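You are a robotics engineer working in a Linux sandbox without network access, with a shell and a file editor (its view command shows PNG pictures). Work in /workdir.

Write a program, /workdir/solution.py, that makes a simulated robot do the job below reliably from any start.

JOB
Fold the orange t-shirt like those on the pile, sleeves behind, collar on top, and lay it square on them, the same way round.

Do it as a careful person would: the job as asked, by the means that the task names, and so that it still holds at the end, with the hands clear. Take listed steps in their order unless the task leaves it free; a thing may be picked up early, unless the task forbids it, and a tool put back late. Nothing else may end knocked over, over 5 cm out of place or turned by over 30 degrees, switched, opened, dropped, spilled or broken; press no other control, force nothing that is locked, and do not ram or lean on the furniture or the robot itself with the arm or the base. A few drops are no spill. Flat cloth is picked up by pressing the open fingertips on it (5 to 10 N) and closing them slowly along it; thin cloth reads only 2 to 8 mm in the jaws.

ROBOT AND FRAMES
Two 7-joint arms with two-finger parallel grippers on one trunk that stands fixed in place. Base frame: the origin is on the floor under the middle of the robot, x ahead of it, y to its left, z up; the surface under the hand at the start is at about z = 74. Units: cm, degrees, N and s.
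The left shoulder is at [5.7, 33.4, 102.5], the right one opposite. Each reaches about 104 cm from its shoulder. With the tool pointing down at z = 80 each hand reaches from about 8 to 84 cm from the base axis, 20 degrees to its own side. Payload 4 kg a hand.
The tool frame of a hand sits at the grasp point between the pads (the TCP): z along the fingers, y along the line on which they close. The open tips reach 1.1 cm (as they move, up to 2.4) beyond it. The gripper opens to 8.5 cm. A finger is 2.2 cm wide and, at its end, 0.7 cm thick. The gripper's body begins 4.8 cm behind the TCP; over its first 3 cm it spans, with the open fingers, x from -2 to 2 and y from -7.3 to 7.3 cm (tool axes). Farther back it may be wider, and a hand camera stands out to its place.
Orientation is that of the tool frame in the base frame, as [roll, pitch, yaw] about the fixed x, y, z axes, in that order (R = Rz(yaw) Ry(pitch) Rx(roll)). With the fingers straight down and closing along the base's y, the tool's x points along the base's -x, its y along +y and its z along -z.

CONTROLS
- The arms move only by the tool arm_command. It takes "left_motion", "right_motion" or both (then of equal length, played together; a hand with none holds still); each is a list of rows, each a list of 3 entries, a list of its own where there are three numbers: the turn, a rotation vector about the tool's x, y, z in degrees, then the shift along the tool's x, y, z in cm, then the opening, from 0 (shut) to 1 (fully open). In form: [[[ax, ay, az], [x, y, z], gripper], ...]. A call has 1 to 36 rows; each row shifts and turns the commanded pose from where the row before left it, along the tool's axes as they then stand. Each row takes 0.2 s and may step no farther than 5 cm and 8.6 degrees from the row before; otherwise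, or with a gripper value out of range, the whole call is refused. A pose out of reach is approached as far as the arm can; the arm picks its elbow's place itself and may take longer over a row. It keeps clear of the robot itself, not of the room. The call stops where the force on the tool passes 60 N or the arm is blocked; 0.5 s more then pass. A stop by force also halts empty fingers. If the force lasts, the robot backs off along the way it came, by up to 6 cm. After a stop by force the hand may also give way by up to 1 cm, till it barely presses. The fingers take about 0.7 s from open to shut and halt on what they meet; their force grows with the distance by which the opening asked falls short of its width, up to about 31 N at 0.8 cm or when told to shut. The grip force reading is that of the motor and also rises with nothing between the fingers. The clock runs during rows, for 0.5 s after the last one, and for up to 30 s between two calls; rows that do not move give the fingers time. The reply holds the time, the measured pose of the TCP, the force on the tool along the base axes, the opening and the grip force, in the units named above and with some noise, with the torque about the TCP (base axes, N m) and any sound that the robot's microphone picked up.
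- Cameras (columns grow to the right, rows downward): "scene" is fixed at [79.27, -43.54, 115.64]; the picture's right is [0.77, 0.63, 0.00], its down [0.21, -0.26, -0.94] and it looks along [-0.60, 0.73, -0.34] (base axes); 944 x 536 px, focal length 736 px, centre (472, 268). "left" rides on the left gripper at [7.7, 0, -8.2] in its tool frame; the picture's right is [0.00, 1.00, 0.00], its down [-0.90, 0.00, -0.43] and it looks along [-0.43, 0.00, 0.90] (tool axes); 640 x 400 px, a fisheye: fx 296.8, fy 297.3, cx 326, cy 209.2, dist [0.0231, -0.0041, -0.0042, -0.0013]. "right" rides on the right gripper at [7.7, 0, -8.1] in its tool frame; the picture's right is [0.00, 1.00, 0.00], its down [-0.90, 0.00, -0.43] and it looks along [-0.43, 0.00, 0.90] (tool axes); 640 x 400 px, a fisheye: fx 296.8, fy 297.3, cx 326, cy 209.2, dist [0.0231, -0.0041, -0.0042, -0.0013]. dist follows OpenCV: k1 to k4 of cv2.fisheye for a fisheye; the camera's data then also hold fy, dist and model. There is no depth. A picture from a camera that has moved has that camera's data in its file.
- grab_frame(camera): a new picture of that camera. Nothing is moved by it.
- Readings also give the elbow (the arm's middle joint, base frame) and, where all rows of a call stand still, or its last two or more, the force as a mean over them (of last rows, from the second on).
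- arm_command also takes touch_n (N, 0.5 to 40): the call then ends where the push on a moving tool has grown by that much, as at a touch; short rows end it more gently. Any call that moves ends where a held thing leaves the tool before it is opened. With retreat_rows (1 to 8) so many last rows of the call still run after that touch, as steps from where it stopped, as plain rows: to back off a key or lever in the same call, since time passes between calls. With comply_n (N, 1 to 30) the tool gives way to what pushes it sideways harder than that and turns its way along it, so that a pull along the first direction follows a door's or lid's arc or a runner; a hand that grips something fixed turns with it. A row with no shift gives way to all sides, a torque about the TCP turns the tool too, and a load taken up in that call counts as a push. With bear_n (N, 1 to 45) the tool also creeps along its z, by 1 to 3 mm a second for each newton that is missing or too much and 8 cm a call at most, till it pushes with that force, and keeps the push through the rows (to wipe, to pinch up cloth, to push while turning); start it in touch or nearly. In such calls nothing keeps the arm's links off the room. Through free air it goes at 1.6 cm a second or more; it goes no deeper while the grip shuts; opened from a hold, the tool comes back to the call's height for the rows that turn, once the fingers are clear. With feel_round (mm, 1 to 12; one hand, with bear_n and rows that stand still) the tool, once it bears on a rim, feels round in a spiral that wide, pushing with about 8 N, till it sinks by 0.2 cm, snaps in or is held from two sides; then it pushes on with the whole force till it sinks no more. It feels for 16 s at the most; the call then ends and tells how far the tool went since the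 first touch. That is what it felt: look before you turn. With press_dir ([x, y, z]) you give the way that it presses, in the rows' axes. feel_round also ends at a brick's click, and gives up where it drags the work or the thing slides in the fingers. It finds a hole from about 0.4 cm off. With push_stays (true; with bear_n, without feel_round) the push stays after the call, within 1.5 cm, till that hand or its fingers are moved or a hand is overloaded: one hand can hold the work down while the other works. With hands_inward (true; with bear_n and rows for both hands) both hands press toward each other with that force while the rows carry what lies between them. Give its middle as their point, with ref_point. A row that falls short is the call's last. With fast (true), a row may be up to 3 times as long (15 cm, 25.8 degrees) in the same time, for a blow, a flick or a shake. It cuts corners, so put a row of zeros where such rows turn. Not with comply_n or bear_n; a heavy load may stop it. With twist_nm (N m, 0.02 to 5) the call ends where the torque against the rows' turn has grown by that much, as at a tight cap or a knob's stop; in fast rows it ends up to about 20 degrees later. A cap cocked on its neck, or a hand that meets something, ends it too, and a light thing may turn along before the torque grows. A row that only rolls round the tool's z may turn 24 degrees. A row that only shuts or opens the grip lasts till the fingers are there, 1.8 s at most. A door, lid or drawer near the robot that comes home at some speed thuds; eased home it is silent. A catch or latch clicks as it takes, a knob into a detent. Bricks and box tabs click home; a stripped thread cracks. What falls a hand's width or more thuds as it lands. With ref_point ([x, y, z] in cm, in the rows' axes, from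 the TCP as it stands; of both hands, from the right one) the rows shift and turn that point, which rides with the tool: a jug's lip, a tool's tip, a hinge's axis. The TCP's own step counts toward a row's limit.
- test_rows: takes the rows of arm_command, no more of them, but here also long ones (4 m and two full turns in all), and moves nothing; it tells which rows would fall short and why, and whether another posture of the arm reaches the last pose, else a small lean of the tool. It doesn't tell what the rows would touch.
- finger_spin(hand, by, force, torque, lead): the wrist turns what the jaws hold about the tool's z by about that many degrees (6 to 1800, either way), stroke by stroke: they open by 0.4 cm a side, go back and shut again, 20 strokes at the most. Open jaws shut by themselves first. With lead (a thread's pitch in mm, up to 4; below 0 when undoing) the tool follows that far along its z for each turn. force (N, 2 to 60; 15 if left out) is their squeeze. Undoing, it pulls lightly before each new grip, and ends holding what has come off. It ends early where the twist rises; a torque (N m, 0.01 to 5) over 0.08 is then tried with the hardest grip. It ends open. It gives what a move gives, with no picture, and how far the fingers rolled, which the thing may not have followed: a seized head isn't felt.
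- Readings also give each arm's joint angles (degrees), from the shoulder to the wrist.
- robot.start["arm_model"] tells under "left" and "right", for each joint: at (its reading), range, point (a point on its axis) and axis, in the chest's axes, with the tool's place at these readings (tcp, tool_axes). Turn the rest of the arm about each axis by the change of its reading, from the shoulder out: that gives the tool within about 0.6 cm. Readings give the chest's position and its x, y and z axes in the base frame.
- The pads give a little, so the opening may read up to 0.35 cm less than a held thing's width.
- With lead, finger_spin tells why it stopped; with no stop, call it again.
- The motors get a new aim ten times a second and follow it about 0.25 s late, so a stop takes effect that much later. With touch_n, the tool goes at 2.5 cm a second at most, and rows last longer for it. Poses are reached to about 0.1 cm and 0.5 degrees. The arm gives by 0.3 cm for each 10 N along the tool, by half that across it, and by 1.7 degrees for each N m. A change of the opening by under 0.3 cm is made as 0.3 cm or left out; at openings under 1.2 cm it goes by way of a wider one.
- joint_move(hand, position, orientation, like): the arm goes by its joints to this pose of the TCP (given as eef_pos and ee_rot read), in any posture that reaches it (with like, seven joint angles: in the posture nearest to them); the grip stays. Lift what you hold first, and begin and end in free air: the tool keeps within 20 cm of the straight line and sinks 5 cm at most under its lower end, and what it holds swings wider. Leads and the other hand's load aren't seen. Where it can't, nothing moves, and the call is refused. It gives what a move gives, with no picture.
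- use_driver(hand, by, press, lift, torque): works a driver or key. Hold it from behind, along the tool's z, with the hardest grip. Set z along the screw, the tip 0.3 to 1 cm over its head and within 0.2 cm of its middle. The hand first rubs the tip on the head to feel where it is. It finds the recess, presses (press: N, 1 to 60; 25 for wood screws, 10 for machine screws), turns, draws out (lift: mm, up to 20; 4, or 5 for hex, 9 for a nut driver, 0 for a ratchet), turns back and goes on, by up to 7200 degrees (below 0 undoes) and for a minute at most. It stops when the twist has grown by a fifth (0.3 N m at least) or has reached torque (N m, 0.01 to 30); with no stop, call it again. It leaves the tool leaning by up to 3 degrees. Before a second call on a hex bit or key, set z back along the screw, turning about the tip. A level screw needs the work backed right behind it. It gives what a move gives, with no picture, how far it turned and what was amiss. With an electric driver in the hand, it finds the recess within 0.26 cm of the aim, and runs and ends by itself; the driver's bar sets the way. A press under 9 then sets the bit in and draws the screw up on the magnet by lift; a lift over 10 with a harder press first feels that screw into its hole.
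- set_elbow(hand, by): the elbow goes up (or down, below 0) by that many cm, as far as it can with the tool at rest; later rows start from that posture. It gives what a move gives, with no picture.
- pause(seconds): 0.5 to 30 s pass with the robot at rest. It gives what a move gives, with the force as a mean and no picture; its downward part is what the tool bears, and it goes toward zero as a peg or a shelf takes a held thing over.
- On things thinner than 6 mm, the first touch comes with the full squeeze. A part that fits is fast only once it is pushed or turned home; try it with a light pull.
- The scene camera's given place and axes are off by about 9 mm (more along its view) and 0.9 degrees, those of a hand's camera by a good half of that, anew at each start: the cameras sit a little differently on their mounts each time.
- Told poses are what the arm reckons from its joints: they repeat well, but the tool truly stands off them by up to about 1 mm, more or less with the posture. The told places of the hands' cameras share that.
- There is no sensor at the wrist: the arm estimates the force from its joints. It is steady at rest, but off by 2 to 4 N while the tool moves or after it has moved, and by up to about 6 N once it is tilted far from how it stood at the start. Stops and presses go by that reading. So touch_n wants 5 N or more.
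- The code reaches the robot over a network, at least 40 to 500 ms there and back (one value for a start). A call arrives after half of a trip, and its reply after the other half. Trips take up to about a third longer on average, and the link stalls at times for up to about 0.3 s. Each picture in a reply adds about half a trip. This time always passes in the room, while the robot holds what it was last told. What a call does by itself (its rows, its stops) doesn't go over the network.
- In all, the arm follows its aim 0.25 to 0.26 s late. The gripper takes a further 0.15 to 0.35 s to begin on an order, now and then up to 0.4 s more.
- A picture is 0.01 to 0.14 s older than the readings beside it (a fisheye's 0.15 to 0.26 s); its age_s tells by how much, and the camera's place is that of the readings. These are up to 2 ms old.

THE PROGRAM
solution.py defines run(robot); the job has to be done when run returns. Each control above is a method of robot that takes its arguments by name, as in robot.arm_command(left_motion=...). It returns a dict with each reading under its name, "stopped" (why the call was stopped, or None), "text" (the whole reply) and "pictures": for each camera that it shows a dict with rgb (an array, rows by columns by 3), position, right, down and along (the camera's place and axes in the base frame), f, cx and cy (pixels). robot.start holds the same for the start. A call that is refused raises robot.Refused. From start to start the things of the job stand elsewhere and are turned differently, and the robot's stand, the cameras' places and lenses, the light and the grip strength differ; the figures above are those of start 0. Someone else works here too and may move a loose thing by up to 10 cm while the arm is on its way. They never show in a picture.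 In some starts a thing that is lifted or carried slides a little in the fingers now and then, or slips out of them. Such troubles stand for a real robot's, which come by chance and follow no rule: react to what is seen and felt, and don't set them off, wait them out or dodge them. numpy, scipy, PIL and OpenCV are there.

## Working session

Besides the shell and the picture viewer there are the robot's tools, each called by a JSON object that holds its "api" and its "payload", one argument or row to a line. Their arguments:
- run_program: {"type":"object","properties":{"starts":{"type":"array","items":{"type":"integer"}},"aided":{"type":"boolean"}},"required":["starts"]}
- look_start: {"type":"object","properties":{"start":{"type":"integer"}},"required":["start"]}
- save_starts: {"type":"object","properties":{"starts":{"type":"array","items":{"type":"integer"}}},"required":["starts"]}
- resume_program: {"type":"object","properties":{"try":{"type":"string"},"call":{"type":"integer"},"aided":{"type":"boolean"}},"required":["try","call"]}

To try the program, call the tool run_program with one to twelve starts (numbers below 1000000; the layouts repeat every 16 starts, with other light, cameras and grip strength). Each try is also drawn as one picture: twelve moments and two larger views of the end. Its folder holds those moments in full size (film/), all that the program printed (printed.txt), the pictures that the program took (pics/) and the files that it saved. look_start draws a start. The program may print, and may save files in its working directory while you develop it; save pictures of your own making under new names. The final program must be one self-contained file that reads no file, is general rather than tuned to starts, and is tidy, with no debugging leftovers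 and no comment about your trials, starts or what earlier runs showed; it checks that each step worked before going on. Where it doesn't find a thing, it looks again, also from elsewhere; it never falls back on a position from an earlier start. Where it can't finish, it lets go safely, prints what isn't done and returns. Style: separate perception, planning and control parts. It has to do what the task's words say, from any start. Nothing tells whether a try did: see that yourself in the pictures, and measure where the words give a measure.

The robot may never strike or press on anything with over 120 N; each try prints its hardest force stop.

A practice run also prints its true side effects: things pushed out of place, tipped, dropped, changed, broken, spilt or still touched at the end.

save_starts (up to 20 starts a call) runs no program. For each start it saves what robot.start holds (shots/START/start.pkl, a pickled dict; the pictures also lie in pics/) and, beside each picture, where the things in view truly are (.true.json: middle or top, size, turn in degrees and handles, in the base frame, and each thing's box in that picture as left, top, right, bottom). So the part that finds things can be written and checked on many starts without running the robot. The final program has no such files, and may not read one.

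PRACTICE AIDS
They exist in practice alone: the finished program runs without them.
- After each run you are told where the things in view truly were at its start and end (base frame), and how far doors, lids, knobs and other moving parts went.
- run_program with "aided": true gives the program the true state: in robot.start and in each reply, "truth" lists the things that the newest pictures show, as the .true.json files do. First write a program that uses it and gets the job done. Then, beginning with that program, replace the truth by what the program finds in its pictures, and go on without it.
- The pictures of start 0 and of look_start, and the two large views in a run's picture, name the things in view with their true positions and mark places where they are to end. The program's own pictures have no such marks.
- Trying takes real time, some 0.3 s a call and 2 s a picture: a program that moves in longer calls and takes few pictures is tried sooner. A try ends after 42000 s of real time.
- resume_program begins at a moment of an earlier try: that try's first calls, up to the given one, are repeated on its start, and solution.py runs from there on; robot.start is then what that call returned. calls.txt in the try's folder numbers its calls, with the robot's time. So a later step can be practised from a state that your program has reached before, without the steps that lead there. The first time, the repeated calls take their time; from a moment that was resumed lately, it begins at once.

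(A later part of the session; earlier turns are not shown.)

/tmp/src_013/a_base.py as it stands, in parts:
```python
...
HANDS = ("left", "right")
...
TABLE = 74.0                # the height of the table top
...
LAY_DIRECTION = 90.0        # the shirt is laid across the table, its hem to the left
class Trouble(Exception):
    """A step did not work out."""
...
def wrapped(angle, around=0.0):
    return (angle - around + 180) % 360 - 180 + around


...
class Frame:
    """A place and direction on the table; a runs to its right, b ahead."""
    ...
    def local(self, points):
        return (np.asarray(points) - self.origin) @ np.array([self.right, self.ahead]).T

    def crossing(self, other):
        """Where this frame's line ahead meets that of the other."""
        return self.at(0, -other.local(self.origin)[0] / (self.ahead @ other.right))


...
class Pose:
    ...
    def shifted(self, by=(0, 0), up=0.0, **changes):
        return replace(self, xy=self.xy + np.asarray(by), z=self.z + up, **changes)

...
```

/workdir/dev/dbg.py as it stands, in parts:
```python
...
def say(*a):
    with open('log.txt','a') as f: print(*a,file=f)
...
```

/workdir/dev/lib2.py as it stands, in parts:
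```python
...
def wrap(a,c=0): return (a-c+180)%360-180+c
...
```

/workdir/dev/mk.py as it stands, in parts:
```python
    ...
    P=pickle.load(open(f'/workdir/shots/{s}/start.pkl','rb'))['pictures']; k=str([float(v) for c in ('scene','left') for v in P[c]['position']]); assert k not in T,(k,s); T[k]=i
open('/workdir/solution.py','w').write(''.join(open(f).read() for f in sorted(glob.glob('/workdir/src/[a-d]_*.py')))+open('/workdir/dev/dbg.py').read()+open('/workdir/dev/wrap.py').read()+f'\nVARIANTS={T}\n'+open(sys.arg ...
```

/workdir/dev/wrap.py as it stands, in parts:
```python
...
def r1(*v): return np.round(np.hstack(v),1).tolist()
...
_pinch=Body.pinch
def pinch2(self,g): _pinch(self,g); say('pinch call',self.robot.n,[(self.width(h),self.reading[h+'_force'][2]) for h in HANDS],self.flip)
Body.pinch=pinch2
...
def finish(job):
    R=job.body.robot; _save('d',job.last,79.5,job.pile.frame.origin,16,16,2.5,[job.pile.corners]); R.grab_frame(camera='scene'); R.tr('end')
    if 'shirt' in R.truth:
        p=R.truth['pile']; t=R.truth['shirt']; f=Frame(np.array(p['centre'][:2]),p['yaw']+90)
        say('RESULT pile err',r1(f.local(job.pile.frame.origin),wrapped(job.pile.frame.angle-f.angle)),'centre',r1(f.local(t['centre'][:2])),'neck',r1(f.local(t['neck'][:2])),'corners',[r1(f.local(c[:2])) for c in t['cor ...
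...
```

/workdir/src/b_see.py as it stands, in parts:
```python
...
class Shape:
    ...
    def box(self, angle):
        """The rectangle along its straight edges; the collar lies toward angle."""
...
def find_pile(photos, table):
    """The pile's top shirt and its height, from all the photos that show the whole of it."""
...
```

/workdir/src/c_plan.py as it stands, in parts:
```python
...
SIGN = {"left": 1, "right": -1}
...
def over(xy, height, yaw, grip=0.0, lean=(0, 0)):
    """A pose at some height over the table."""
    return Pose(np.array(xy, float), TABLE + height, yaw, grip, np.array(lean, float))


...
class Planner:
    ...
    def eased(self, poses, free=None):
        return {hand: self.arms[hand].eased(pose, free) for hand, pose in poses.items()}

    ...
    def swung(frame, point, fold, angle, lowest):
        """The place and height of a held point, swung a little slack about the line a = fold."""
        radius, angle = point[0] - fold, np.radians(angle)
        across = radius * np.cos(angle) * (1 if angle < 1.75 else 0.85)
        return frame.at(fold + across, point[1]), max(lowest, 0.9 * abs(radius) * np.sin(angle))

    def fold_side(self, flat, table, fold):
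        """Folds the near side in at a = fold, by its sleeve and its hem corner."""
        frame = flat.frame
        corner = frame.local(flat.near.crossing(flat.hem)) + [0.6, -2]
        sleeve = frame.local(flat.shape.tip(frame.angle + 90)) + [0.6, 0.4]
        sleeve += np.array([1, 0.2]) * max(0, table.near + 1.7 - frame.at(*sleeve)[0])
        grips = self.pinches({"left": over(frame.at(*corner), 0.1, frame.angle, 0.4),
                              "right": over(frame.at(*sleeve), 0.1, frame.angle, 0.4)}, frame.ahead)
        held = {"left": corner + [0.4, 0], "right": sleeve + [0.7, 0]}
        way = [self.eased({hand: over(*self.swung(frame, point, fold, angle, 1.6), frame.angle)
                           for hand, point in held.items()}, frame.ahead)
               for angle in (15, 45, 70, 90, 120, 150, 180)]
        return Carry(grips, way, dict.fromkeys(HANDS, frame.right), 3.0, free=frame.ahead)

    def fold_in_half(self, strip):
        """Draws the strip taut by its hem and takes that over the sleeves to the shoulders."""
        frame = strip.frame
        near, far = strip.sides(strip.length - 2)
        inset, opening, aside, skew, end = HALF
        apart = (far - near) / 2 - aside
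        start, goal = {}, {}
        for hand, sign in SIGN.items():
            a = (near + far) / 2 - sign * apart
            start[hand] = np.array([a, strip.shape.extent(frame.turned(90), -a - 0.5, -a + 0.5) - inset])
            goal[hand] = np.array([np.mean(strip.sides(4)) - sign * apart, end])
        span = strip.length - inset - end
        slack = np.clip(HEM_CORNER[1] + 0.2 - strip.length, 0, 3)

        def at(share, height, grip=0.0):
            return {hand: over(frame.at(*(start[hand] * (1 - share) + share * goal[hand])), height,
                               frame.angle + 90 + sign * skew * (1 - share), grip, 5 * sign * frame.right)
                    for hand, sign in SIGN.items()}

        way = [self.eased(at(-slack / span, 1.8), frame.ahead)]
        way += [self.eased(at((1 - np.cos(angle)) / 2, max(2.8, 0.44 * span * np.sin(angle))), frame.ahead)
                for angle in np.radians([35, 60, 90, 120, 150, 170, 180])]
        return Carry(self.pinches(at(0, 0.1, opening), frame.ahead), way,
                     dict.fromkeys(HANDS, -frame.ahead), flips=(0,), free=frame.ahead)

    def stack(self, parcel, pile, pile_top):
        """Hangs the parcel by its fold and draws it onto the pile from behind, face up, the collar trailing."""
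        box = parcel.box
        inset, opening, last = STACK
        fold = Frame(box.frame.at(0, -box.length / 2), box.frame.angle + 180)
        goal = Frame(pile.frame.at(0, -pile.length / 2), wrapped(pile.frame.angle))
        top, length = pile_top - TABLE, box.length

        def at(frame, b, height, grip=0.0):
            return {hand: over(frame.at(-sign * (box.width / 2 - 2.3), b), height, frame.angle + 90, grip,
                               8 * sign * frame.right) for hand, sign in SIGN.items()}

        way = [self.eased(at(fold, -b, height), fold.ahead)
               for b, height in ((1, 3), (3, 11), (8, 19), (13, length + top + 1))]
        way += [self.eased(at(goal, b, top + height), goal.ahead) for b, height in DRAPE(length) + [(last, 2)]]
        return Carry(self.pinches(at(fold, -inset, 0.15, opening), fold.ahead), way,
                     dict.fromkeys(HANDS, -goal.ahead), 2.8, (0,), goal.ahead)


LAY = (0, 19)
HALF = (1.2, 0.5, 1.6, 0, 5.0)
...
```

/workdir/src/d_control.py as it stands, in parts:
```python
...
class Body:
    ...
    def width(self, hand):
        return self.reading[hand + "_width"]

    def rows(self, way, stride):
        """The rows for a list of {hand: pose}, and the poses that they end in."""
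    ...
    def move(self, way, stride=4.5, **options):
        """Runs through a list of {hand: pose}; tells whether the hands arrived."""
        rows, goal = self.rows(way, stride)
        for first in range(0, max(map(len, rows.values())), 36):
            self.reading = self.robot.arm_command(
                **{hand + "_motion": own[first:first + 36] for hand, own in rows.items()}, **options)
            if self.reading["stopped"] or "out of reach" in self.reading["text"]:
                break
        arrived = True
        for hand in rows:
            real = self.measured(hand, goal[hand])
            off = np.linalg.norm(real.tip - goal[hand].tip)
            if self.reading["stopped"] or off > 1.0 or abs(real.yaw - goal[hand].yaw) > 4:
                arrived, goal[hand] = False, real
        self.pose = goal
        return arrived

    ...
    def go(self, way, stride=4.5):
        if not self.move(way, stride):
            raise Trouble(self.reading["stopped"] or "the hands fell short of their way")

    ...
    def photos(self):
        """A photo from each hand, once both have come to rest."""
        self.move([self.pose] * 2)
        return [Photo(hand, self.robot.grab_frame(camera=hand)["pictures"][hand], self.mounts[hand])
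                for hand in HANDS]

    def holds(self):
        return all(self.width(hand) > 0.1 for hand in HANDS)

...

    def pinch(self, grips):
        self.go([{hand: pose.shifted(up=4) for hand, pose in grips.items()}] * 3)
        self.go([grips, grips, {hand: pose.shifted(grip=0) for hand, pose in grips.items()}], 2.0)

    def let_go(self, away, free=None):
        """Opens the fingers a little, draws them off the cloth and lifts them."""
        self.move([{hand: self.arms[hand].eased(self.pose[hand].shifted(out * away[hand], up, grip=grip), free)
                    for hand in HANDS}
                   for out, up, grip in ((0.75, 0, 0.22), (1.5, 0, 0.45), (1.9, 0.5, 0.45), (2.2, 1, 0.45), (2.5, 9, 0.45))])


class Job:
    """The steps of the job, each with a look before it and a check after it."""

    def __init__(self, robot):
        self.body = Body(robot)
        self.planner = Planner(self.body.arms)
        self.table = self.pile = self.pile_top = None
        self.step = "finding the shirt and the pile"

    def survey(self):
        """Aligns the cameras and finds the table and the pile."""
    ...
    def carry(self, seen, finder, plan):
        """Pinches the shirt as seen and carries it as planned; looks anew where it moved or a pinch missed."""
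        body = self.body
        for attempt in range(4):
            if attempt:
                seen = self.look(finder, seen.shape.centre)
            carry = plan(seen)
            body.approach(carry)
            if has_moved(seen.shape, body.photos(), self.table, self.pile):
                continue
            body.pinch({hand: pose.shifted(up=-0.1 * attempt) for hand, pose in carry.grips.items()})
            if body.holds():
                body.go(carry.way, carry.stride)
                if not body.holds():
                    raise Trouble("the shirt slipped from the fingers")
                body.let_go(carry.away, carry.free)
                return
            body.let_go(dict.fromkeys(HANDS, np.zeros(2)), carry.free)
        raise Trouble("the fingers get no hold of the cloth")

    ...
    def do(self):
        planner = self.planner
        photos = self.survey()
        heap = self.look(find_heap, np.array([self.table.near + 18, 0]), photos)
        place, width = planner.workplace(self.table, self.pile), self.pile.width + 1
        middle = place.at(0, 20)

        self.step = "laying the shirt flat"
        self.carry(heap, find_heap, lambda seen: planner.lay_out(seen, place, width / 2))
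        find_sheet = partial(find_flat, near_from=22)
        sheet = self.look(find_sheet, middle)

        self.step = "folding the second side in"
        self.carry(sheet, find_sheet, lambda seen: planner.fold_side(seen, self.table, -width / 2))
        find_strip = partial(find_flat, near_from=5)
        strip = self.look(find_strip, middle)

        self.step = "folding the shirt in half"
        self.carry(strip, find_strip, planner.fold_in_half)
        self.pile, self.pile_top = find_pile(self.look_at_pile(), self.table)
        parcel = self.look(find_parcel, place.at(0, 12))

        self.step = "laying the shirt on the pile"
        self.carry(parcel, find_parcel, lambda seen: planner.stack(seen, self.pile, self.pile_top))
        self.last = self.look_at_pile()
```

View /tmp/a.png

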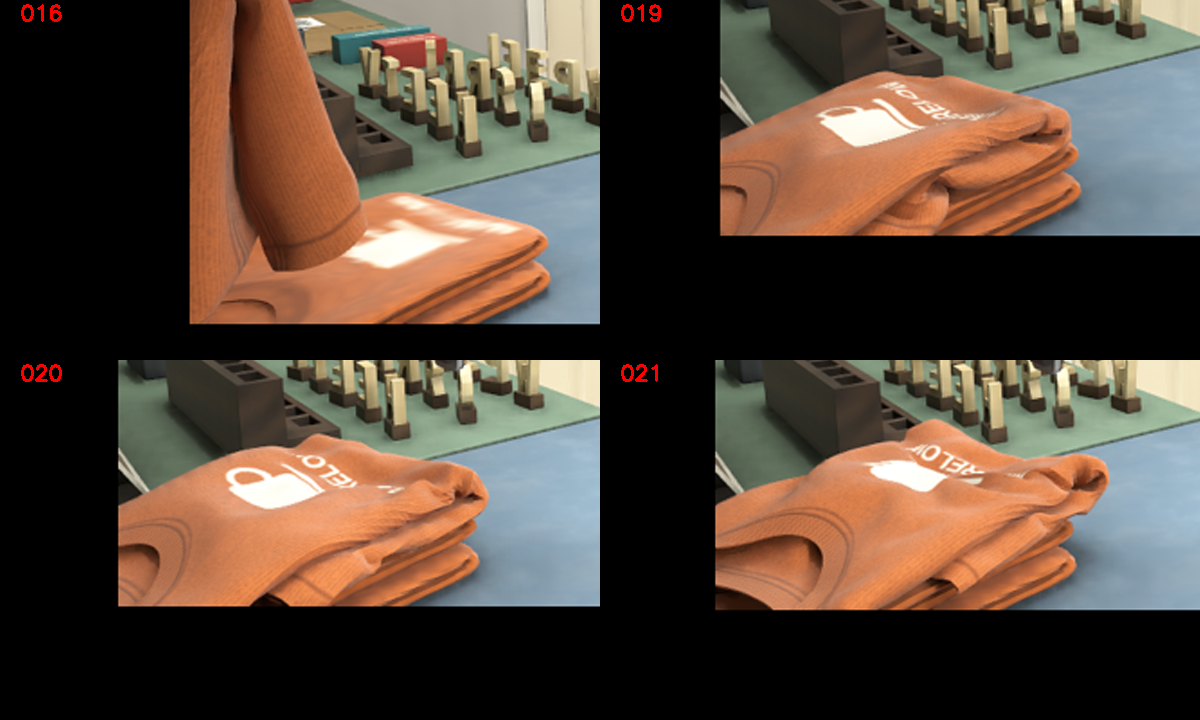

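```bash
cd /workdir && cp -r src /tmp/src_021 && python3 - <<'E'
import re
p='src/c_plan.py'; s=open(p).read()
s=s.replace('''        way = [self.eased({hand: over(*self.swung(frame, point, fold, angle, 1.6), frame.angle)
                           for hand, point in held.items()}, frame.ahead)
               for angle in (15, 45, 70, 90, 120, 150, 180)]
''','''        pull, taper = SIDE
        short = np.clip(frame.local(flat.far.crossing(flat.hem))[1] - corner[1] - 2, 0, 3)
        held["left"] = held["left"] + [0, pull * short]
        folds = {"left": fold + taper, "right": fold}
        way = [self.eased({hand: over(*self.swung(frame, point, folds[hand], angle, 1.6), frame.angle)
                           for hand, point in held.items()}, frame.ahead)
               for angle in (15, 45, 70, 90, 120, 150, 180)]
''')
s=s.replace('''        inset, opening, aside, skew, end = HALF
''','''        inset, opening, aside, skew, end, keep = HALF
''')
s=s.replace('''        span = strip.length - inset - end
''','''        slant = np.clip(start["right"][1] - start["left"][1], -2, 2)
        for hand, sign in SIGN.items():
            goal[hand][1] -= sign * keep * slant / 2
        span = strip.length - inset - end
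''')
s=s.replace('''        top, length = pile_top - TABLE, box.length
''','''        top, length = pile_top - TABLE, box.length - (last - 2.6)
''')
s=s.replace('''        way = [self.eased(at(fold, -b, height), fold.ahead)
               for b, height in ((1, 3), (3, 11), (8, 19), (13, length + top + 1))]
        way += [self.eased(at(goal, b, top + height), goal.ahead) for b, height in DRAPE(length) + [(last, 2)]]
''','''        way = [self.eased(at(Frame(fold.at(0, -b), fold.angle + share * (LAY_DIRECTION - 25 - fold.angle)), 0, height), fold.ahead)
               for b, height, share in ((1, 3, 0), (3, 11, 0.15), (8, 19, 0.5), (13, length + top + 1, 1))]
        way += [self.eased(at(goal, b + last - 2.6, top + height), goal.ahead) for b, height in DRAPE(length) + [(2.6, 2)]]
''')
s=s[:s.index('LAY = (0, 19)')]+'''LAY = (0.3, 7.5)
WIDER = 0.4
SIDE = (1, 0.5)
HALF = (1.6, 0.58, 1.8, 25, 5.2, 0.5)
STACK = (1.2, 0.5, 2.6)
DRAPE = lambda L: [(L - 2, L + 1.5), (L + 2.5, L + 1), (L + 1, L - 1.5), (L - 3, L - 3.5), (L - 9, 14.5), (7, 9), (3.5, 4.5)]
'''
s=s.replace("fold = Frame(box.frame.at(0, -box.length / 2), box.frame.angle + 180)","fold = Frame(box.frame.at(0, -box.length / 2), wrapped(box.frame.angle + 180, LAY_DIRECTION))")
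open(p,'w').write(s)

p='src/d_control.py'; s=open(p).read()
s=s.replace("rows, goal = self.rows(way, stride)","rows, goal = self.rows(way + way[-1:], stride)")
s=s.replace("self.move([self.pose] * 2)","self.move([self.pose])")
s=s.replace('''    def pinch(self, grips):
        self.go([{hand: pose.shifted(up=4) for hand, pose in grips.items()}] * 3)
        self.go([grips, grips, {hand: pose.shifted(grip=0) for hand, pose in grips.items()}], 2.0)
''','''    def pinch(self, grips):
        """Presses the open fingers on the cloth and shuts them; tells whether both hands hold it."""
        self.go([{hand: pose.shifted(up=4) for hand, pose in grips.items()}] * 2)
        shut = {hand: pose.shifted(grip=0) for hand, pose in grips.items()}
        return self.move([grips, grips, shut], 2.0) and self.holds()

    def follow(self, carry):
        """Carries the cloth along its way; tells whether it arrived.
        Where it slips from a hand or the way is barred, it is taken back."""
        passed = 0
        for _ in range(3):
            if self.move(carry.way[passed:], carry.stride) and self.holds():
                return True
            gaps = [sum(np.linalg.norm(poses[hand].tip - self.pose[hand].tip) for hand in HANDS) for poses in carry.way]
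            passed = min(int(np.argmin(gaps)) + 1, len(gaps) - 1)
            if not self.holds() or "left the tool" not in (self.reading["stopped"] or "left the tool"):
                break
        start = {hand: pose.shifted(up=1.5, grip=0) for hand, pose in carry.grips.items()}
        self.go(carry.way[:passed - 1][::-1] + [start], carry.stride)
        return False
''')
s=s.replace('''            body.pinch({hand: pose.shifted(up=-0.1 * attempt) for hand, pose in carry.grips.items()})
            if body.holds():
                body.go(carry.way, carry.stride)
                if not body.holds():
                    raise Trouble("the shirt slipped from the fingers")
                body.let_go(carry.away, carry.free)
''','''            grips = {hand: pose.shifted(up=-0.1 * attempt) for hand, pose in carry.grips.items()}
            if body.pinch(grips) and body.follow(carry):
                body.let_go(carry.away, carry.free)
''')
s=s.replace("self.pile.width + 1\n","self.pile.width + WIDER\n")
open(p,'w').write(s)

p='dev/wrap.py'; s=open(p).read()
s=s.replace("def pinch2(self,g): _pinch(self,g); say('pinch call',self.robot.n,[(self.width(h),self.reading[h+'_force'][2]) for h in HANDS],self.flip)","def pinch2(self,g): ok=_pinch(self,g); say('pinch call',self.robot.n,[(self.width(h),self.reading[h+'_force'][2]) for h in HANDS],self.flip); return ok")
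s=s.replace("    if 'shirt' in R.truth:\n        p=","""    try:
        b,z=find_pile(job.last,job.table); say('FINAL',r1(job.pile.frame.local(b.frame.origin),wrapped(b.frame.angle-job.pile.frame.angle),b.width-job.pile.width,b.length-job.pile.length,z-job.pile_top))
    except Trouble as e: say('FINAL',e)
    if 'shirt' in R.truth:
        p=""")
open(p,'w').write(s)
E
cat > dev/x5.py <<'E'
def setup(V):
    global STACK,HALF,SIDE
    HALF=(1.6,.58,1.8,25,5.2,[0,1][V%2]); SIDE=[(0,.6),(1,.6)][V//2%2]; STACK=[(1.2,.5,2.6),(1.6,.6,3.5),(1.9,.68,4.2)][V%3]
    say('V',V,SIDE,HALF[-1],STACK)
E
python3 dev/mk.py dev/x5.py 4 5 6 7 8 9 10 11 12 13 14 15; cat dev/fake2.py | head -80; grep -n "find_flat\|pile.width" src/*.py
```

```text
"""kinematic dry run of the whole job with synthetic outlines"""
import sys; sys.path.insert(0,'/workdir/dev')
from pv import *
from fake import Fake,things
OFF=[(0,0),(0,-5),(0,-5),(0,-5),(0,-15),(-5,5),(-5,-15),(-5,-10),(-5,-5),(-5,-5),(0,5),(5,-15),(-5,5),(5,-5),(0,-5),(0,0)]
def poly(P):
    m=np.zeros(S.MAP_SHAPE,np.uint8); cv2.fillPoly(m,[px(P).round().astype(np.int32)],1); return S.Shape(m>0)
def one(n,v):
    th=things(n); p=[t for t in th if t['name']=='folded orange t-shirt' and t['centre'][2]>76][0]; t=[t for t in th if t['name']=='orange t-shirt'][0]
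    pile=S.Box(S.Frame(np.array(p['centre'][:2]),p['yaw']+90),18.2,22.1); tb=S.Table(23+OFF[n][0],-24+OFF[n][1])
    N=np.array(t['neck'][:2]); C=np.array(t['own_corners'])[:,:2]; a=S.bearing(C[2]-N)-S.bearing([49.6-51.7,-20-5.7]); R=S.turn_matrix([0,0,np.radians(a)])[:2,:2]; g=lambda q:N+R@(np.array(q)-[51.7,5.7])
    job=S.Job(Fake(n,v)); place=job.planner.workplace(tb,pile)
    top=[(9.6,1.2),(6.3,-.2),(5.4,-1.3),(0,0),(-5.4,-1.3),(-6.3,-.2),(-9.6,1.2)]
    def shirt(*a):
        P={'laying the shirt flat':top+[(-25.2,9.8),(-20.2,18.4),(-16.1,16.7),(-16.1,42.2),(9.6,42.2)],'folding the second side in':top+[(-9.6,42.2),(9.6,42.2)]}.get(job.step,top+[(-9.6,21.6),(9.6,21.6)])
        return poly(place.at(*np.array(P).T))
    S.Photo=lambda *a:None; S.TopView=lambda *a:None; S.mount_errors=lambda p:job.body.mounts; S.find_table=lambda p:tb; S.find_pile=lambda *a:(pile,77.6); S.has_moved=lambda *a:False
    S.find_shirt=shirt; S.find_heap=lambda *_:S.Heap(shirt(),S.Frame(g([49.9,12.1]),74.5+a),g([47.6,-20.6]))
    if hasattr(S,'find_stacked'): S.find_stacked=lambda *a:pile
    print(n,'place',place.origin.round(1),'pile',p['centre'],p['yaw']+90)
    job.do(); print('   t',job.body.reading['t'],'calls',job.body.robot.calls)
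for n in sys.argv[1:]:
    if n!='-v': one(int(n),'-v' in sys.argv)
src/b_see.py:352:def find_flat(photos, table, pile, near_from):
src/b_see.py:360:    middle = Frame(far.at(-pile.width / 2 - 0.5, 0), far.angle)
src/c_plan.py:65:        x = min(table.near + SLEEVE_TIP[0] + 1, pile.corners[:, 0].min() - pile.width / 2 - 2.3)
src/d_control.py:229:        place, width = planner.workplace(self.table, self.pile), self.pile.width + WIDER
src/d_control.py:234:        find_sheet = partial(find_flat, near_from=22)
src/d_control.py:239:        find_strip = partial(find_flat, near_from=5)
```

```bash
cd /workdir && timeout 500 python3 dev/fake2.py 4 11 12 14 15 2>&1 | tail -30 | cut -c1-220
```

```text
4 place [ 49.2 -15. ] pile [74.1, -11.5, 77.1] -5.0
   t 96.6 calls 52
11 place [ 52.3 -15. ] pile [76.0, -12.4, 77.1] 9.0
   t 95.8 calls 52
12 place [ 44.2 -15. ] pile [68.6, -2.1, 77.1] 2.0
   t 96.6 calls 52
14 place [ 47.2 -15. ] pile [72.4, -7.5, 77.1] -24.0
   t 96.4 calls 52
15 place [ 49.2 -15. ] pile [74.6, -7.6, 77.1] -6.0
   t 96.4 calls 52
```

{"api": "run_program", "payload": {
  "starts": [4,5,6,7,8,9,10,11,12,13,14,15],
  "aided": true
}}

```text
start 4: the program ran to its end; ended at 181 s after 77 calls; force stops 0; side effects: none; picture: runs/022_start4/film.png
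truly, at the start (base frame, cm): orange t-shirt middle [39.0, -11.9, 74.9], its own corners (two of the hem, then the upper outer ends) [[41.7, -10.1, 74.8], [48.9, -1.9, 75.5], [48.4, -33.8, 74.1], [48.6, -4.6, 74.8]], the middle of its top edge [51.1, -8.1, 74.2], 46% lying open; o letter block middle [45.8, -48.0, 77.1], turned -109.0 degrees; h letter block middle [53.6, -48.0, 77.1], turned -99.0 degrees; w letter block middle [38.0, -48.0, 77.1], turned -88.0 degrees; folded orange t-shirt middle [74.1, -11.5, 77.1], turned -95.0 degrees; folded orange t-shirt middle [75.1, -11.6, 75.0], turned -98.0 degrees; r letter block middle [45.8, -55.5, 77.1], turned 83.0 degrees; e letter block middle [53.6, -55.5, 77.1], turned -95.0 degrees; p letter block middle [38.0, -55.5, 77.1], turned -75.0 degrees; yellow bar towel middle [70.6, 40.1, 74.4], its own corners [[65.9, 58.7, 74.1], [73.0, 45.1, 74.3], [72.6, 32.0, 74.3], [65.7, 52.0, 74.2]], 44% lying open; r letter block middle [45.8, -63.0, 77.1], turned -82.0 degrees
truly, at the end (base frame, cm): orange t-shirt middle [72.4, -11.4, 79.6], its own corners (two of the hem, then the upper outer ends) [[80.1, -6.1, 78.9], [79.2, -16.7, 78.6], [78.6, -8.5, 80.5], [75.8, -16.2, 79.6]], the middle of its top edge [84.3, -13.4, 78.3], 29% lying open; folded orange t-shirt middle [74.1, -11.5, 77.1], turned -95.0 degrees; folded orange t-shirt middle [75.1, -11.6, 75.0], turned -98.0 degrees; h letter block middle [53.6, -48.0, 77.1], turned -99.0 degrees; o letter block middle [45.8, -48.0, 77.1], turned -109.0 degrees; e letter block middle [53.6, -55.5, 77.1], turned -95.0 degrees; w letter block middle [38.0, -48.0, 77.1], turned -88.0 degrees; r letter block middle [45.8, -55.5, 77.1], turned 83.0 degrees

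start 5: the program ran to its end; ended at 166 s after 77 calls; force stops 0; side effects: none; picture: runs/022_start5/film.png
truly, at the start (base frame, cm): orange t-shirt middle [33.8, 8.5, 74.9], its own corners (two of the hem, then the upper outer ends) [[36.5, 10.2, 74.9], [43.7, 18.5, 75.5], [43.2, -13.4, 74.1], [43.4, 15.8, 74.8]], the middle of its top edge [46.0, 12.3, 74.2], 46% lying open; folded orange t-shirt middle [71.0, -0.3, 77.1], turned -68.0 degrees; h letter block middle [48.6, -28.0, 77.1], turned -99.0 degrees; folded orange t-shirt middle [71.8, 0.5, 75.0], turned -71.0 degrees; o letter block middle [40.8, -28.0, 77.1], turned -109.0 degrees; e letter block middle [48.6, -35.5, 77.1], turned -95.0 degrees; w letter block middle [33.0, -28.0, 77.1], turned -88.0 degrees; r letter block middle [40.8, -35.5, 77.1], turned 83.0 degrees; yellow bar towel middle [65.6, 60.0, 74.4], its own corners [[60.9, 78.7, 74.1], [68.0, 65.0, 74.3], [67.6, 51.9, 74.3], [60.7, 72.0, 74.2]], 44% lying open; p letter block middle [33.0, -35.5, 77.1], turned -75.0 degrees; e letter block middle [48.6, -43.0, 77.1], turned -83.0 degrees; stepped sign base middle [59.0, -43.0, 78.1], turned -90.0 degrees; r letter block middle [40.8, -43.0, 77.1], turned -82.0 degrees
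truly, at the end (base frame, cm): orange t-shirt middle [69.3, -1.0, 79.4], its own corners (two of the hem, then the upper outer ends) [[75.4, 10.2, 78.6], [80.0, -3.6, 78.9], [72.1, 3.9, 79.3], [73.3, -3.6, 79.7]], the middle of its top edge [80.1, 3.4, 78.3], 29% lying open; h letter block middle [48.6, -28.0, 77.1], turned -99.0 degrees; folded orange t-shirt middle [71.0, -0.3, 77.1], turned -68.0 degrees; o letter block middle [40.8, -28.0, 77.1], turned -109.0 degrees; folded orange t-shirt middle [71.8, 0.5, 75.0], turned -71.0 degrees; e letter block middle [48.6, -35.5, 77.1], turned -95.0 degrees; r letter block middle [40.8, -35.5, 77.1], turned 83.0 degrees; w letter block middle [33.0, -28.0, 77.1], turned -88.0 degrees; stepped sign base middle [59.0, -43.0, 78.1], turned -90.0 degrees; e letter block middle [48.6, -43.0, 77.1], turned -83.0 degrees; p letter block middle [33.0, -35.5, 77.1], turned -75.0 degrees; r letter block middle [40.8, -43.0, 77.1], turned -82.0 degrees; leaflet middle [80.9, -43.0, 87.3], turned -90.0 degrees

start 6: the program ran to its end; ended at 199 s after 77 calls; force stops 0; side effects: none; picture: runs/022_start6/film.png
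truly, at the start (base frame, cm): orange t-shirt middle [35.7, -12.6, 74.9], its own corners (two of the hem, then the upper outer ends) [[38.5, -10.8, 74.8], [45.6, -2.5, 75.5], [45.4, -34.4, 74.1], [45.3, -5.2, 74.8]], the middle of its top edge [47.8, -8.7, 74.2], 46% lying open; h letter block middle [48.6, -48.0, 77.1], turned -99.0 degrees; o letter block middle [40.8, -48.0, 77.1], turned -109.0 degrees; e letter block middle [48.6, -55.5, 77.1], turned -95.0 degrees; r letter block middle [40.8, -55.5, 77.1], turned 83.0 degrees; w letter block middle [33.0, -48.0, 77.1], turned -88.0 degrees; p letter block middle [33.0, -55.5, 77.1], turned -75.0 degrees; e letter block middle [48.6, -63.0, 77.1], turned -83.0 degrees; r letter block middle [40.8, -63.0, 77.1], turned -82.0 degrees; stepped sign base middle [59.0, -63.0, 78.1], turned -90.0 degrees; e letter block middle [33.0, -63.0, 77.1], turned 96.0 degrees; t letter block middle [48.6, -70.5, 77.1], turned -92.0 degrees; folded orange t-shirt middle [68.3, -21.0, 77.1], turned -74.0 degrees; folded orange t-shirt middle [69.2, -19.8, 75.0], turned -76.0 degrees; leaflet middle [80.9, -63.0, 87.3], turned -90.0 degrees
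truly, at the end (base frame, cm): orange t-shirt middle [66.8, -21.4, 79.6], its own corners (two of the hem, then the upper outer ends) [[75.3, -16.1, 79.0], [77.0, -22.1, 79.3], [70.7, -15.2, 80.8], [71.2, -27.4, 78.7]], the middle of its top edge [77.7, -17.6, 78.3], 25% lying open; h letter block middle [48.6, -48.0, 77.1], turned -99.0 degrees; o letter block middle [40.8, -48.0, 77.1], turned -109.0 degrees; folded orange t-shirt middle [68.2, -21.0, 77.1], turned -74.0 degrees; e letter block middle [48.6, -55.5, 77.1], turned -95.0 degrees; folded orange t-shirt middle [69.2, -19.8, 75.0], turned -76.0 degrees; w letter block middle [33.0, -48.0, 77.1], turned -88.0 degrees; r letter block middle [40.8, -55.5, 77.1], turned 83.0 degrees; e letter block middle [48.6, -63.0, 77.1], turned -83.0 degrees; p letter block middle [33.0, -55.5, 77.1], turned -75.0 degrees; stepped sign base middle [59.0, -63.0, 78.1], turned -90.0 degrees; r letter block middle [40.8, -63.0, 77.1], turned -82.0 degrees; e letter block middle [33.0, -63.0, 77.1], turned 96.0 degrees; leaflet middle [80.9, -63.0, 87.3], turned -90.0 degrees

start 7: the program ran to its end; ended at 195 s after 77 calls; force stops 0; side effects: none; picture: runs/022_start7/film.png
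truly, at the start (base frame, cm): orange t-shirt middle [36.0, -6.8, 74.9], its own corners (two of the hem, then the upper outer ends) [[39.0, -5.4, 74.8], [47.0, 2.0, 75.5], [43.0, -29.7, 74.1], [46.4, -0.6, 74.8]], the middle of its top edge [48.5, -4.4, 74.2], 46% lying open; h letter block middle [48.6, -43.0, 77.1], turned -99.0 degrees; o letter block middle [40.8, -43.0, 77.1], turned -109.0 degrees; w letter block middle [33.0, -43.0, 77.1], turned -88.0 degrees; e letter block middle [48.6, -50.5, 77.1], turned -95.0 degrees; r letter block middle [40.8, -50.5, 77.1], turned 83.0 degrees; folded orange t-shirt middle [68.6, -14.3, 77.1], turned -93.0 degrees; p letter block middle [33.0, -50.5, 77.1], turned -75.0 degrees; folded orange t-shirt middle [69.6, -14.3, 75.0], turned -96.0 degrees; e letter block middle [48.6, -58.0, 77.1], turned -83.0 degrees; r letter block middle [40.8, -58.0, 77.1], turned -82.0 degrees; stepped sign base middle [59.0, -58.0, 78.1], turned -90.0 degrees; e letter block middle [33.0, -58.0, 77.1], turned 96.0 degrees; yellow bar towel middle [65.6, 45.1, 74.4], its own corners [[60.9, 63.7, 74.1], [68.0, 50.1, 74.3], [67.6, 37.0, 74.3], [60.7, 57.0, 74.2]], 44% lying open
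truly, at the end (base frame, cm): orange t-shirt middle [66.6, -14.3, 79.5], its own corners (two of the hem, then the upper outer ends) [[77.3, -10.0, 78.7], [75.9, -19.4, 79.6], [70.6, -9.6, 80.5], [68.9, -20.5, 79.1]], the middle of its top edge [77.5, -14.9, 78.3], 26% lying open; h letter block middle [48.6, -43.0, 77.1], turned -99.0 degrees; folded orange t-shirt middle [68.2, -14.2, 77.1], turned -93.0 degrees; o letter block middle [40.8, -43.0, 77.1], turned -109.0 degrees; folded orange t-shirt middle [69.2, -14.2, 75.0], turned -95.0 degrees; e letter block middle [48.6, -50.5, 77.1], turned -95.0 degrees; w letter block middle [33.0, -43.0, 77.1], turned -88.0 degrees; r letter block middle [40.8, -50.5, 77.1], turned 83.0 degrees; p letter block middle [33.0, -50.5, 77.1], turned -75.0 degrees; stepped sign base middle [59.0, -58.0, 78.1], turned -90.0 degrees; e letter block middle [48.6, -58.0, 77.1], turned -83.0 degrees; r letter block middle [40.8, -58.0, 77.1], turned -82.0 degrees

start 8: the program ran to its end; ended at 165 s after 77 calls; force stops 0; side effects: none; picture: runs/022_start8/film.png
truly, at the start (base frame, cm): orange t-shirt middle [34.2, 5.9, 74.9], its own corners (two of the hem, then the upper outer ends) [[37.1, 7.5, 74.8], [44.7, 15.3, 75.5], [42.4, -16.5, 74.1], [44.3, 12.7, 74.8]], the middle of its top edge [46.6, 9.0, 74.2], 46% lying open; h letter block middle [48.6, -38.0, 77.1], turned -99.0 degrees; o letter block middle [40.8, -38.0, 77.1], turned -109.0 degrees; e letter block middle [48.6, -45.5, 77.1], turned -95.0 degrees; w letter block middle [33.0, -38.0, 77.1], turned -88.0 degrees; r letter block middle [40.8, -45.5, 77.1], turned 83.0 degrees; folded orange t-shirt middle [68.3,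 -3.5, 77.1], turned -87.0 degrees; p letter block middle [33.0, -45.5, 77.1], turned -75.0 degrees; folded orange t-shirt middle [69.4, -2.9, 75.0], turned -89.0 degrees; e letter block middle [48.6, -53.0, 77.1], turned -83.0 degrees; r letter block middle [40.8, -53.0, 77.1], turned -82.0 degrees; stepped sign base middle [59.0, -53.0, 78.1], turned -90.0 degrees; yellow bar towel middle [65.6, 50.1, 74.4], its own corners [[60.9, 68.7, 74.1], [68.0, 55.1, 74.3], [67.6, 42.0, 74.3], [60.7, 62.0, 74.2]], 44% lying open; e letter block middle [33.0, -53.0, 77.1], turned 96.0 degrees
truly, at the end (base frame, cm): orange t-shirt middle [66.4, -3.5, 79.4], its own corners (two of the hem, then the upper outer ends) [[74.0, 2.3, 78.7], [77.4, -8.8, 79.4], [71.1, 1.5, 80.9], [70.8, -8.2, 79.2]], the middle of its top edge [77.6, -2.7, 78.3], 27% lying open; folded orange t-shirt middle [68.3, -3.5, 77.1], turned -87.0 degrees; folded orange t-shirt middle [69.4, -2.9, 75.0], turned -89.0 degrees; h letter block middle [48.6, -38.0, 77.1], turned -99.0 degrees; o letter block middle [40.8, -38.0, 77.1], turned -109.0 degrees; e letter block middle [48.6, -45.5, 77.1], turned -95.0 degrees; w letter block middle [33.0, -38.0, 77.1], turned -88.0 degrees; r letter block middle [40.8, -45.5, 77.1], turned 83.0 degrees; p letter block middle [33.0, -45.5, 77.1], turned -75.0 degrees

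start 9: the program ran to its end; ended at 182 s after 77 calls; force stops 0; side effects: none; picture: runs/022_start9/film.png
truly, at the start (base frame, cm): orange t-shirt middle [34.5, 4.4, 74.9], its own corners (two of the hem, then the upper outer ends) [[37.2, 6.2, 74.8], [44.1, 14.7, 75.5], [44.7, -17.3, 74.1], [43.9, 12.0, 74.8]], the middle of its top edge [46.6, 8.5, 74.2], 46% lying open; o letter block middle [40.8, -38.0, 77.1], turned -109.0 degrees; h letter block middle [48.6, -38.0, 77.1], turned -99.0 degrees; w letter block middle [33.0, -38.0, 77.1], turned -88.0 degrees; folded orange t-shirt middle [67.2, -12.7, 77.1], turned -71.0 degrees; folded orange t-shirt middle [68.1, -11.7, 75.0], turned -74.0 degrees; r letter block middle [40.8, -45.5, 77.1], turned 83.0 degrees; e letter block middle [48.6, -45.5, 77.1], turned -95.0 degrees; p letter block middle [33.0, -45.5, 77.1], turned -75.0 degrees
truly, at the end (base frame, cm): orange t-shirt middle [64.4, -13.5, 79.5], its own corners (two of the hem, then the upper outer ends) [[71.2, -6.2, 78.6], [76.2, -14.6, 78.8], [65.6, -7.5, 79.7], [67.1, -15.2, 78.7]], the middle of its top edge [74.6, -8.8, 78.3], 27% lying open; h letter block middle [48.6, -38.0, 77.1], turned -99.0 degrees; o letter block middle [40.8, -38.0, 77.1], turned -109.0 degrees; folded orange t-shirt middle [67.2, -12.7, 77.1], turned -71.0 degrees; e letter block middle [48.6, -45.5, 77.1], turned -95.0 degrees; folded orange t-shirt middle [68.1, -11.7, 75.0], turned -74.0 degrees; r letter block middle [40.8, -45.5, 77.1], turned 83.0 degrees; w letter block middle [33.0, -38.0, 77.1], turned -88.0 degrees; p letter block middle [33.0, -45.5, 77.1], turned -75.0 degrees; e letter block middle [48.6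, -53.0, 77.1], turned -83.0 degrees; stepped sign base middle [59.0, -53.0, 78.1], turned -90.0 degrees; r letter block middle [40.8, -53.0, 77.1], turned -82.0 degrees; e letter block middle [33.0, -53.0, 77.1], turned 96.0 degrees; t letter block middle [48.6, -60.5, 77.1], turned -92.0 degrees; leaflet middle [80.9, -53.0, 87.3], turned -90.0 degrees

start 10: the program ran to its end; ended at 239 s after 103 calls; force stops 0; side effects: none; picture: runs/022_start10/film.png
truly, at the start (base frame, cm): orange t-shirt middle [38.0, 7.5, 74.9], its own corners (two of the hem, then the upper outer ends) [[40.8, 9.1, 74.8], [48.2, 17.2, 75.5], [46.8, -14.7, 74.1], [47.9, 14.5, 74.8]], the middle of its top edge [50.3, 10.9, 74.2], 46% lying open; h letter block middle [53.6, -28.0, 77.1], turned -99.0 degrees; o letter block middle [45.8, -28.0, 77.1], turned -109.0 degrees; w letter block middle [38.0, -28.0, 77.1], turned -88.0 degrees; e letter block middle [53.6, -35.5, 77.1], turned -95.0 degrees; folded orange t-shirt middle [74.1, 6.1, 77.1], turned -104.0 degrees; r letter block middle [45.8, -35.5, 77.1], turned 83.0 degrees; folded orange t-shirt middle [75.1, 6.1, 75.0], turned -106.0 degrees; p letter block middle [38.0, -35.5, 77.1], turned -75.0 degrees; yellow bar towel middle [70.6, 60.0, 74.4], its own corners [[65.9, 78.7, 74.1], [73.0, 65.0, 74.3], [72.6, 51.9, 74.3], [65.7, 72.0, 74.2]], 44% lying open; e letter block middle [53.6, -43.0, 77.1], turned -83.0 degrees; r letter block middle [45.8, -43.0, 77.1], turned -82.0 degrees; stepped sign base middle [64.0, -43.0, 78.1], turned -90.0 degrees; e letter block middle [38.0, -43.0, 77.1], turned 95.0 degrees
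truly, at the end (base frame, cm): orange t-shirt middle [72.9, 6.3, 79.4], its own corners (two of the hem, then the upper outer ends) [[84.4, 11.8, 78.7], [80.7, -1.8, 78.3], [78.5, 10.3, 80.0], [75.3, -1.3, 80.0]], the middle of its top edge [83.7, 3.6, 78.3], 28% lying open; folded orange t-shirt middle [74.1, 6.1, 77.1], turned -104.0 degrees; h letter block middle [53.6, -28.0, 77.1], turned -99.0 degrees; folded orange t-shirt middle [75.1, 6.1, 75.0], turned -106.0 degrees; o letter block middle [45.8, -28.0, 77.1], turned -109.0 degrees; e letter block middle [53.6, -35.5, 77.1], turned -95.0 degrees; w letter block middle [38.0, -28.0, 77.1], turned -88.0 degrees; r letter block middle [45.8, -35.5, 77.1], turned 83.0 degrees; p letter block middle [38.0, -35.5, 77.1], turned -75.0 degrees

start 11: the program ran to its end; ended at 155 s after 77 calls; force stops 0; side effects: none; picture: runs/022_start11/film.png
truly, at the start (base frame, cm): orange t-shirt middle [43.4, -9.7, 74.9], its own corners (two of the hem, then the upper outer ends) [[46.3, -8.2, 74.8], [54.1, -0.6, 75.5], [51.0, -32.4, 74.1], [53.6, -3.3, 74.8]], the middle of its top edge [55.8, -7.0, 74.2], 46% lying open; w letter block middle [43.0, -48.0, 77.1], turned -88.0 degrees; o letter block middle [50.8, -48.0, 77.1], turned -109.0 degrees; h letter block middle [58.6, -48.0, 77.1], turned -99.0 degrees; p letter block middle [43.0, -55.5, 77.1], turned -75.0 degrees; folded orange t-shirt middle [76.0, -12.4, 77.1], turned -81.0 degrees; r letter block middle [50.8, -55.5, 77.1], turned 83.0 degrees; folded orange t-shirt middle [77.1, -11.3, 75.0], turned -83.0 degrees; e letter block middle [58.6, -55.5, 77.1], turned -95.0 degrees
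truly, at the end (base frame, cm): orange t-shirt middle [74.7, -13.1, 79.6], its own corners (two of the hem, then the upper outer ends) [[83.4, -8.3, 78.7], [82.9, -15.9, 78.8], [78.8, -7.9, 80.1], [77.5, -16.4, 79.6]], the middle of its top edge [86.3, -11.1, 78.3], 27% lying open; folded orange t-shirt middle [76.0, -12.4, 77.1], turned -81.0 degrees; folded orange t-shirt middle [77.1, -11.3, 75.0], turned -83.0 degrees; h letter block middle [58.6, -48.0, 77.1], turned -99.0 degrees; o letter block middle [50.8, -48.0, 77.1], turned -109.0 degrees; w letter block middle [43.0, -48.0, 77.1], turned -88.0 degrees; e letter block middle [58.6, -55.5, 77.1], turned -95.0 degrees; r letter block middle [50.8, -55.5, 77.1], turned 83.0 degrees; p letter block middle [43.0, -55.5, 77.1], turned -75.0 degrees

start 12: the program ran to its end; ended at 181 s after 77 calls; force stops 0; side effects: none; picture: runs/022_start12/film.png
truly, at the start (base frame, cm): orange t-shirt middle [33.4, 13.5, 74.9], its own corners (two of the hem, then the upper outer ends) [[36.2, 15.1, 74.8], [43.8, 23.0, 75.5], [41.8, -8.9, 74.1], [43.4, 20.3, 74.8]], the middle of its top edge [45.7, 16.7, 74.2], 46% lying open; o letter block middle [40.8, -28.0, 77.1], turned -109.0 degrees; w letter block middle [33.0, -28.0, 77.1], turned -88.0 degrees; h letter block middle [48.6, -28.0, 77.1], turned -99.0 degrees; folded orange t-shirt middle [68.6, -2.1, 77.1], turned -88.0 degrees; folded orange t-shirt middle [69.6, -1.6, 75.0], turned -90.0 degrees; p letter block middle [33.0, -35.5, 77.1], turned -75.0 degrees; r letter block middle [40.8, -35.5, 77.1], turned 83.0 degrees; e letter block middle [48.6, -35.5, 77.1], turned -95.0 degrees; yellow bar towel middle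 [65.6, 60.1, 74.4], its own corners [[60.9, 78.7, 74.1], [68.0, 65.1, 74.3], [67.6, 52.0, 74.3], [60.7, 72.0, 74.2]], 44% lying open
truly, at the end (base frame, cm): orange t-shirt middle [66.2, -2.2, 79.4], its own corners (two of the hem, then the upper outer ends) [[76.1, 4.4, 78.7], [77.2, -6.4, 79.1], [68.6, 2.9, 79.6], [67.3, -7.5, 79.1]], the middle of its top edge [77.3, -1.4, 78.5], 26% lying open; h letter block middle [48.6, -28.0, 77.1], turned -99.0 degrees; o letter block middle [40.8, -28.0, 77.1], turned -109.0 degrees; folded orange t-shirt middle [68.6, -2.1, 77.1], turned -88.0 degrees; e letter block middle [48.6, -35.5, 77.1], turned -95.0 degrees; folded orange t-shirt middle [69.6, -1.6, 75.0], turned -90.0 degrees; r letter block middle [40.8, -35.5, 77.1], turned 83.0 degrees; w letter block middle [33.0, -28.0, 77.1], turned -88.0 degrees; stepped sign base middle [59.0, -43.0, 78.1], turned -90.0 degrees; e letter block middle [48.6, -43.0, 77.1], turned -83.0 degrees; p letter block middle [33.0, -35.5, 77.1], turned -75.0 degrees; r letter block middle [40.8, -43.0, 77.1], turned -82.0 degrees; leaflet middle [80.9, -43.0, 87.3], turned -90.0 degrees; e letter block middle [33.0, -43.0, 77.1], turned 96.0 degrees; t letter block middle [48.6, -50.5, 77.1], turned -92.0 degrees

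start 13: the program ran to its end; ended at 156 s after 77 calls; force stops 0; side effects: none; picture: runs/022_start13/film.png
truly, at the start (base frame, cm): orange t-shirt middle [45.3, -2.8, 74.9], its own corners (two of the hem, then the upper outer ends) [[48.2, -1.4, 74.8], [56.3, 5.9, 75.6], [52.0, -25.7, 74.1], [55.7, 3.3, 74.8]], the middle of its top edge [57.8, -0.5, 74.2], 46% lying open; w letter block middle [43.0, -38.0, 77.1], turned -88.0 degrees; o letter block middle [50.8, -38.0, 77.1], turned -109.0 degrees; h letter block middle [58.6, -38.0, 77.1], turned -99.0 degrees; p letter block middle [43.0, -45.5, 77.1], turned -75.0 degrees; r letter block middle [50.8, -45.5, 77.1], turned 83.0 degrees; e letter block middle [58.6, -45.5, 77.1], turned -95.0 degrees
truly, at the end (base frame, cm): orange t-shirt middle [74.4, -13.4, 79.4], its own corners (two of the hem, then the upper outer ends) [[81.0, -2.4, 79.0], [85.8, -15.5, 78.5], [77.8, -9.3, 80.0], [75.1, -10.2, 78.7]], the middle of its top edge [84.6, -9.4, 78.3], 29% lying open; h letter block middle [58.6, -38.0, 77.1], turned -99.0 degrees; o letter block middle [50.8, -38.0, 77.1], turned -109.0 degrees; folded orange t-shirt middle [75.9, -12.6, 77.1], turned -68.0 degrees; e letter block middle [58.6, -45.5, 77.1], turned -95.0 degrees; folded orange t-shirt middle [76.7, -11.8, 75.0], turned -70.0 degrees; w letter block middle [43.0, -38.0, 77.1], turned -88.0 degrees; r letter block middle [50.8, -45.5, 77.1], turned 83.0 degrees; p letter block middle [43.0, -45.5, 77.1], turned -75.0 degrees; e letter block middle [58.6, -53.0, 77.1], turned -83.0 degrees; stepped sign base middle [69.0, -53.0, 78.1], turned -90.0 degrees; r letter block middle [50.8, -53.0,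 77.1], turned -82.0 degrees; e letter block middle [43.0, -53.0, 77.1], turned 95.0 degrees; t letter block middle [58.6, -60.5, 77.1], turned -92.0 degrees

start 14: the program ran to its end; ended at 185 s after 77 calls; force stops 0; side effects: none; picture: runs/022_start14/film.png
truly, at the start (base frame, cm): orange t-shirt middle [39.2, 2.9, 74.9], its own corners (two of the hem, then the upper outer ends) [[42.0, 4.6, 74.8], [49.2, 12.9, 75.6], [48.5, -19.1, 74.1], [48.9, 10.2, 74.8]], the middle of its top edge [51.4, 6.6, 74.2], 46% lying open; h letter block middle [53.6, -38.0, 77.1], turned -99.0 degrees; o letter block middle [45.8, -38.0, 77.1], turned -109.0 degrees; w letter block middle [38.0, -38.0, 77.1], turned -88.0 degrees; folded orange t-shirt middle [72.4, -7.5, 77.1], turned -114.0 degrees; e letter block middle [53.6, -45.5, 77.1], turned -95.0 degrees; r letter block middle [45.8, -45.5, 77.1], turned 83.0 degrees; folded orange t-shirt middle [73.3, -7.0, 75.0], turned -117.0 degrees; p letter block middle [38.0, -45.5, 77.1], turned -75.0 degrees; e letter block middle [53.6, -53.0, 77.1], turned -83.0 degrees; r letter block middle [45.8, -53.0, 77.1], turned -82.0 degrees
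truly, at the end (base frame, cm): orange t-shirt middle [70.5, -6.7, 79.5], its own corners (two of the hem, then the upper outer ends) [[80.9, -6.4, 78.4], [75.6, -14.1, 79.2], [76.2, -4.1, 80.3], [71.8, -11.2, 79.1]], the middle of its top edge [80.8, -12.3, 78.3], 27% lying open; h letter block middle [53.6, -38.0, 77.1], turned -99.0 degrees; folded orange t-shirt middle [72.4, -7.5, 77.1], turned -114.0 degrees; o letter block middle [45.8, -38.0, 77.1], turned -109.0 degrees; folded orange t-shirt middle [73.3, -7.0, 75.0], turned -117.0 degrees; e letter block middle [53.6, -45.5, 77.1], turned -95.0 degrees; w letter block middle [38.0, -38.0, 77.1], turned -88.0 degrees; r letter block middle [45.8, -45.5, 77.1], turned 83.0 degrees; p letter block middle [38.0, -45.5, 77.1], turned -75.0 degrees; e letter block middle [53.6, -53.0, 77.1], turned -83.0 degrees; stepped sign base middle [64.0, -53.0, 78.1], turned -90.0 degrees; r letter block middle [45.8, -53.0, 77.1], turned -82.0 degrees

start 15: the program ran to its end; ended at 192 s after 112 calls; force stops 0; side effects: none; picture: runs/022_start15/film.png
truly, at the start (base frame, cm): orange t-shirt middle [39.9, 5.6, 74.9], its own corners (two of the hem, then the upper outer ends) [[42.8, 7.1, 74.8], [50.6, 14.7, 75.5], [47.5, -17.1, 74.1], [50.1, 12.0, 74.8]], the middle of its top edge [52.3, 8.3, 74.2], 46% lying open; o letter block middle [45.8, -33.0, 77.1], turned -109.0 degrees; w letter block middle [38.0, -33.0, 77.1], turned -88.0 degrees; h letter block middle [53.6, -33.0, 77.1], turned -99.0 degrees; r letter block middle [45.8, -40.5, 77.1], turned 83.0 degrees; p letter block middle [38.0, -40.5, 77.1], turned -75.0 degrees; e letter block middle [53.6, -40.5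, 77.1], turned -95.0 degrees; folded orange t-shirt middle [74.6, -7.6, 77.1], turned -96.0 degrees; r letter block middle [45.8, -48.0, 77.1], turned -82.0 degrees; e letter block middle [38.0, -48.0, 77.1], turned 96.0 degrees; folded orange t-shirt middle [75.6, -7.9, 75.0], turned -99.0 degrees; yellow bar towel middle [70.6, 55.1, 74.4], its own corners [[65.9, 73.7, 74.1], [73.0, 60.1, 74.3], [72.6, 47.0, 74.3], [65.7, 67.0, 74.2]], 44% lying open; e letter block middle [53.6, -48.0, 77.1], turned -83.0 degrees
truly, at the end (base frame, cm): orange t-shirt middle [49.7, -3.5, 76.4], its own corners (two of the hem, then the upper outer ends) [[45.1, -11.0, 76.5], [51.9, 3.2, 76.9], [45.2, -0.4, 74.6], [56.2, -0.7, 75.8]], the middle of its top edge [49.6, -8.6, 74.2], 15% lying open; folded orange t-shirt middle [74.6, -7.6, 77.1], turned -96.0 degrees; folded orange t-shirt middle [75.6, -7.9, 75.0], turned -99.0 degrees; h letter block middle [53.6, -33.0, 77.1], turned -99.0 degrees; w letter block middle [38.0, -33.0, 77.1], turned -88.0 degrees; o letter block middle [45.8, -33.0, 77.1], turned -109.0 degrees; e letter block middle [53.6, -40.5, 77.1], turned -95.0 degrees; p letter block middle [38.0, -40.5, 77.1], turned -75.0 degrees; r letter block middle [45.8, -40.5, 77.1], turned 83.0 degrees
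```

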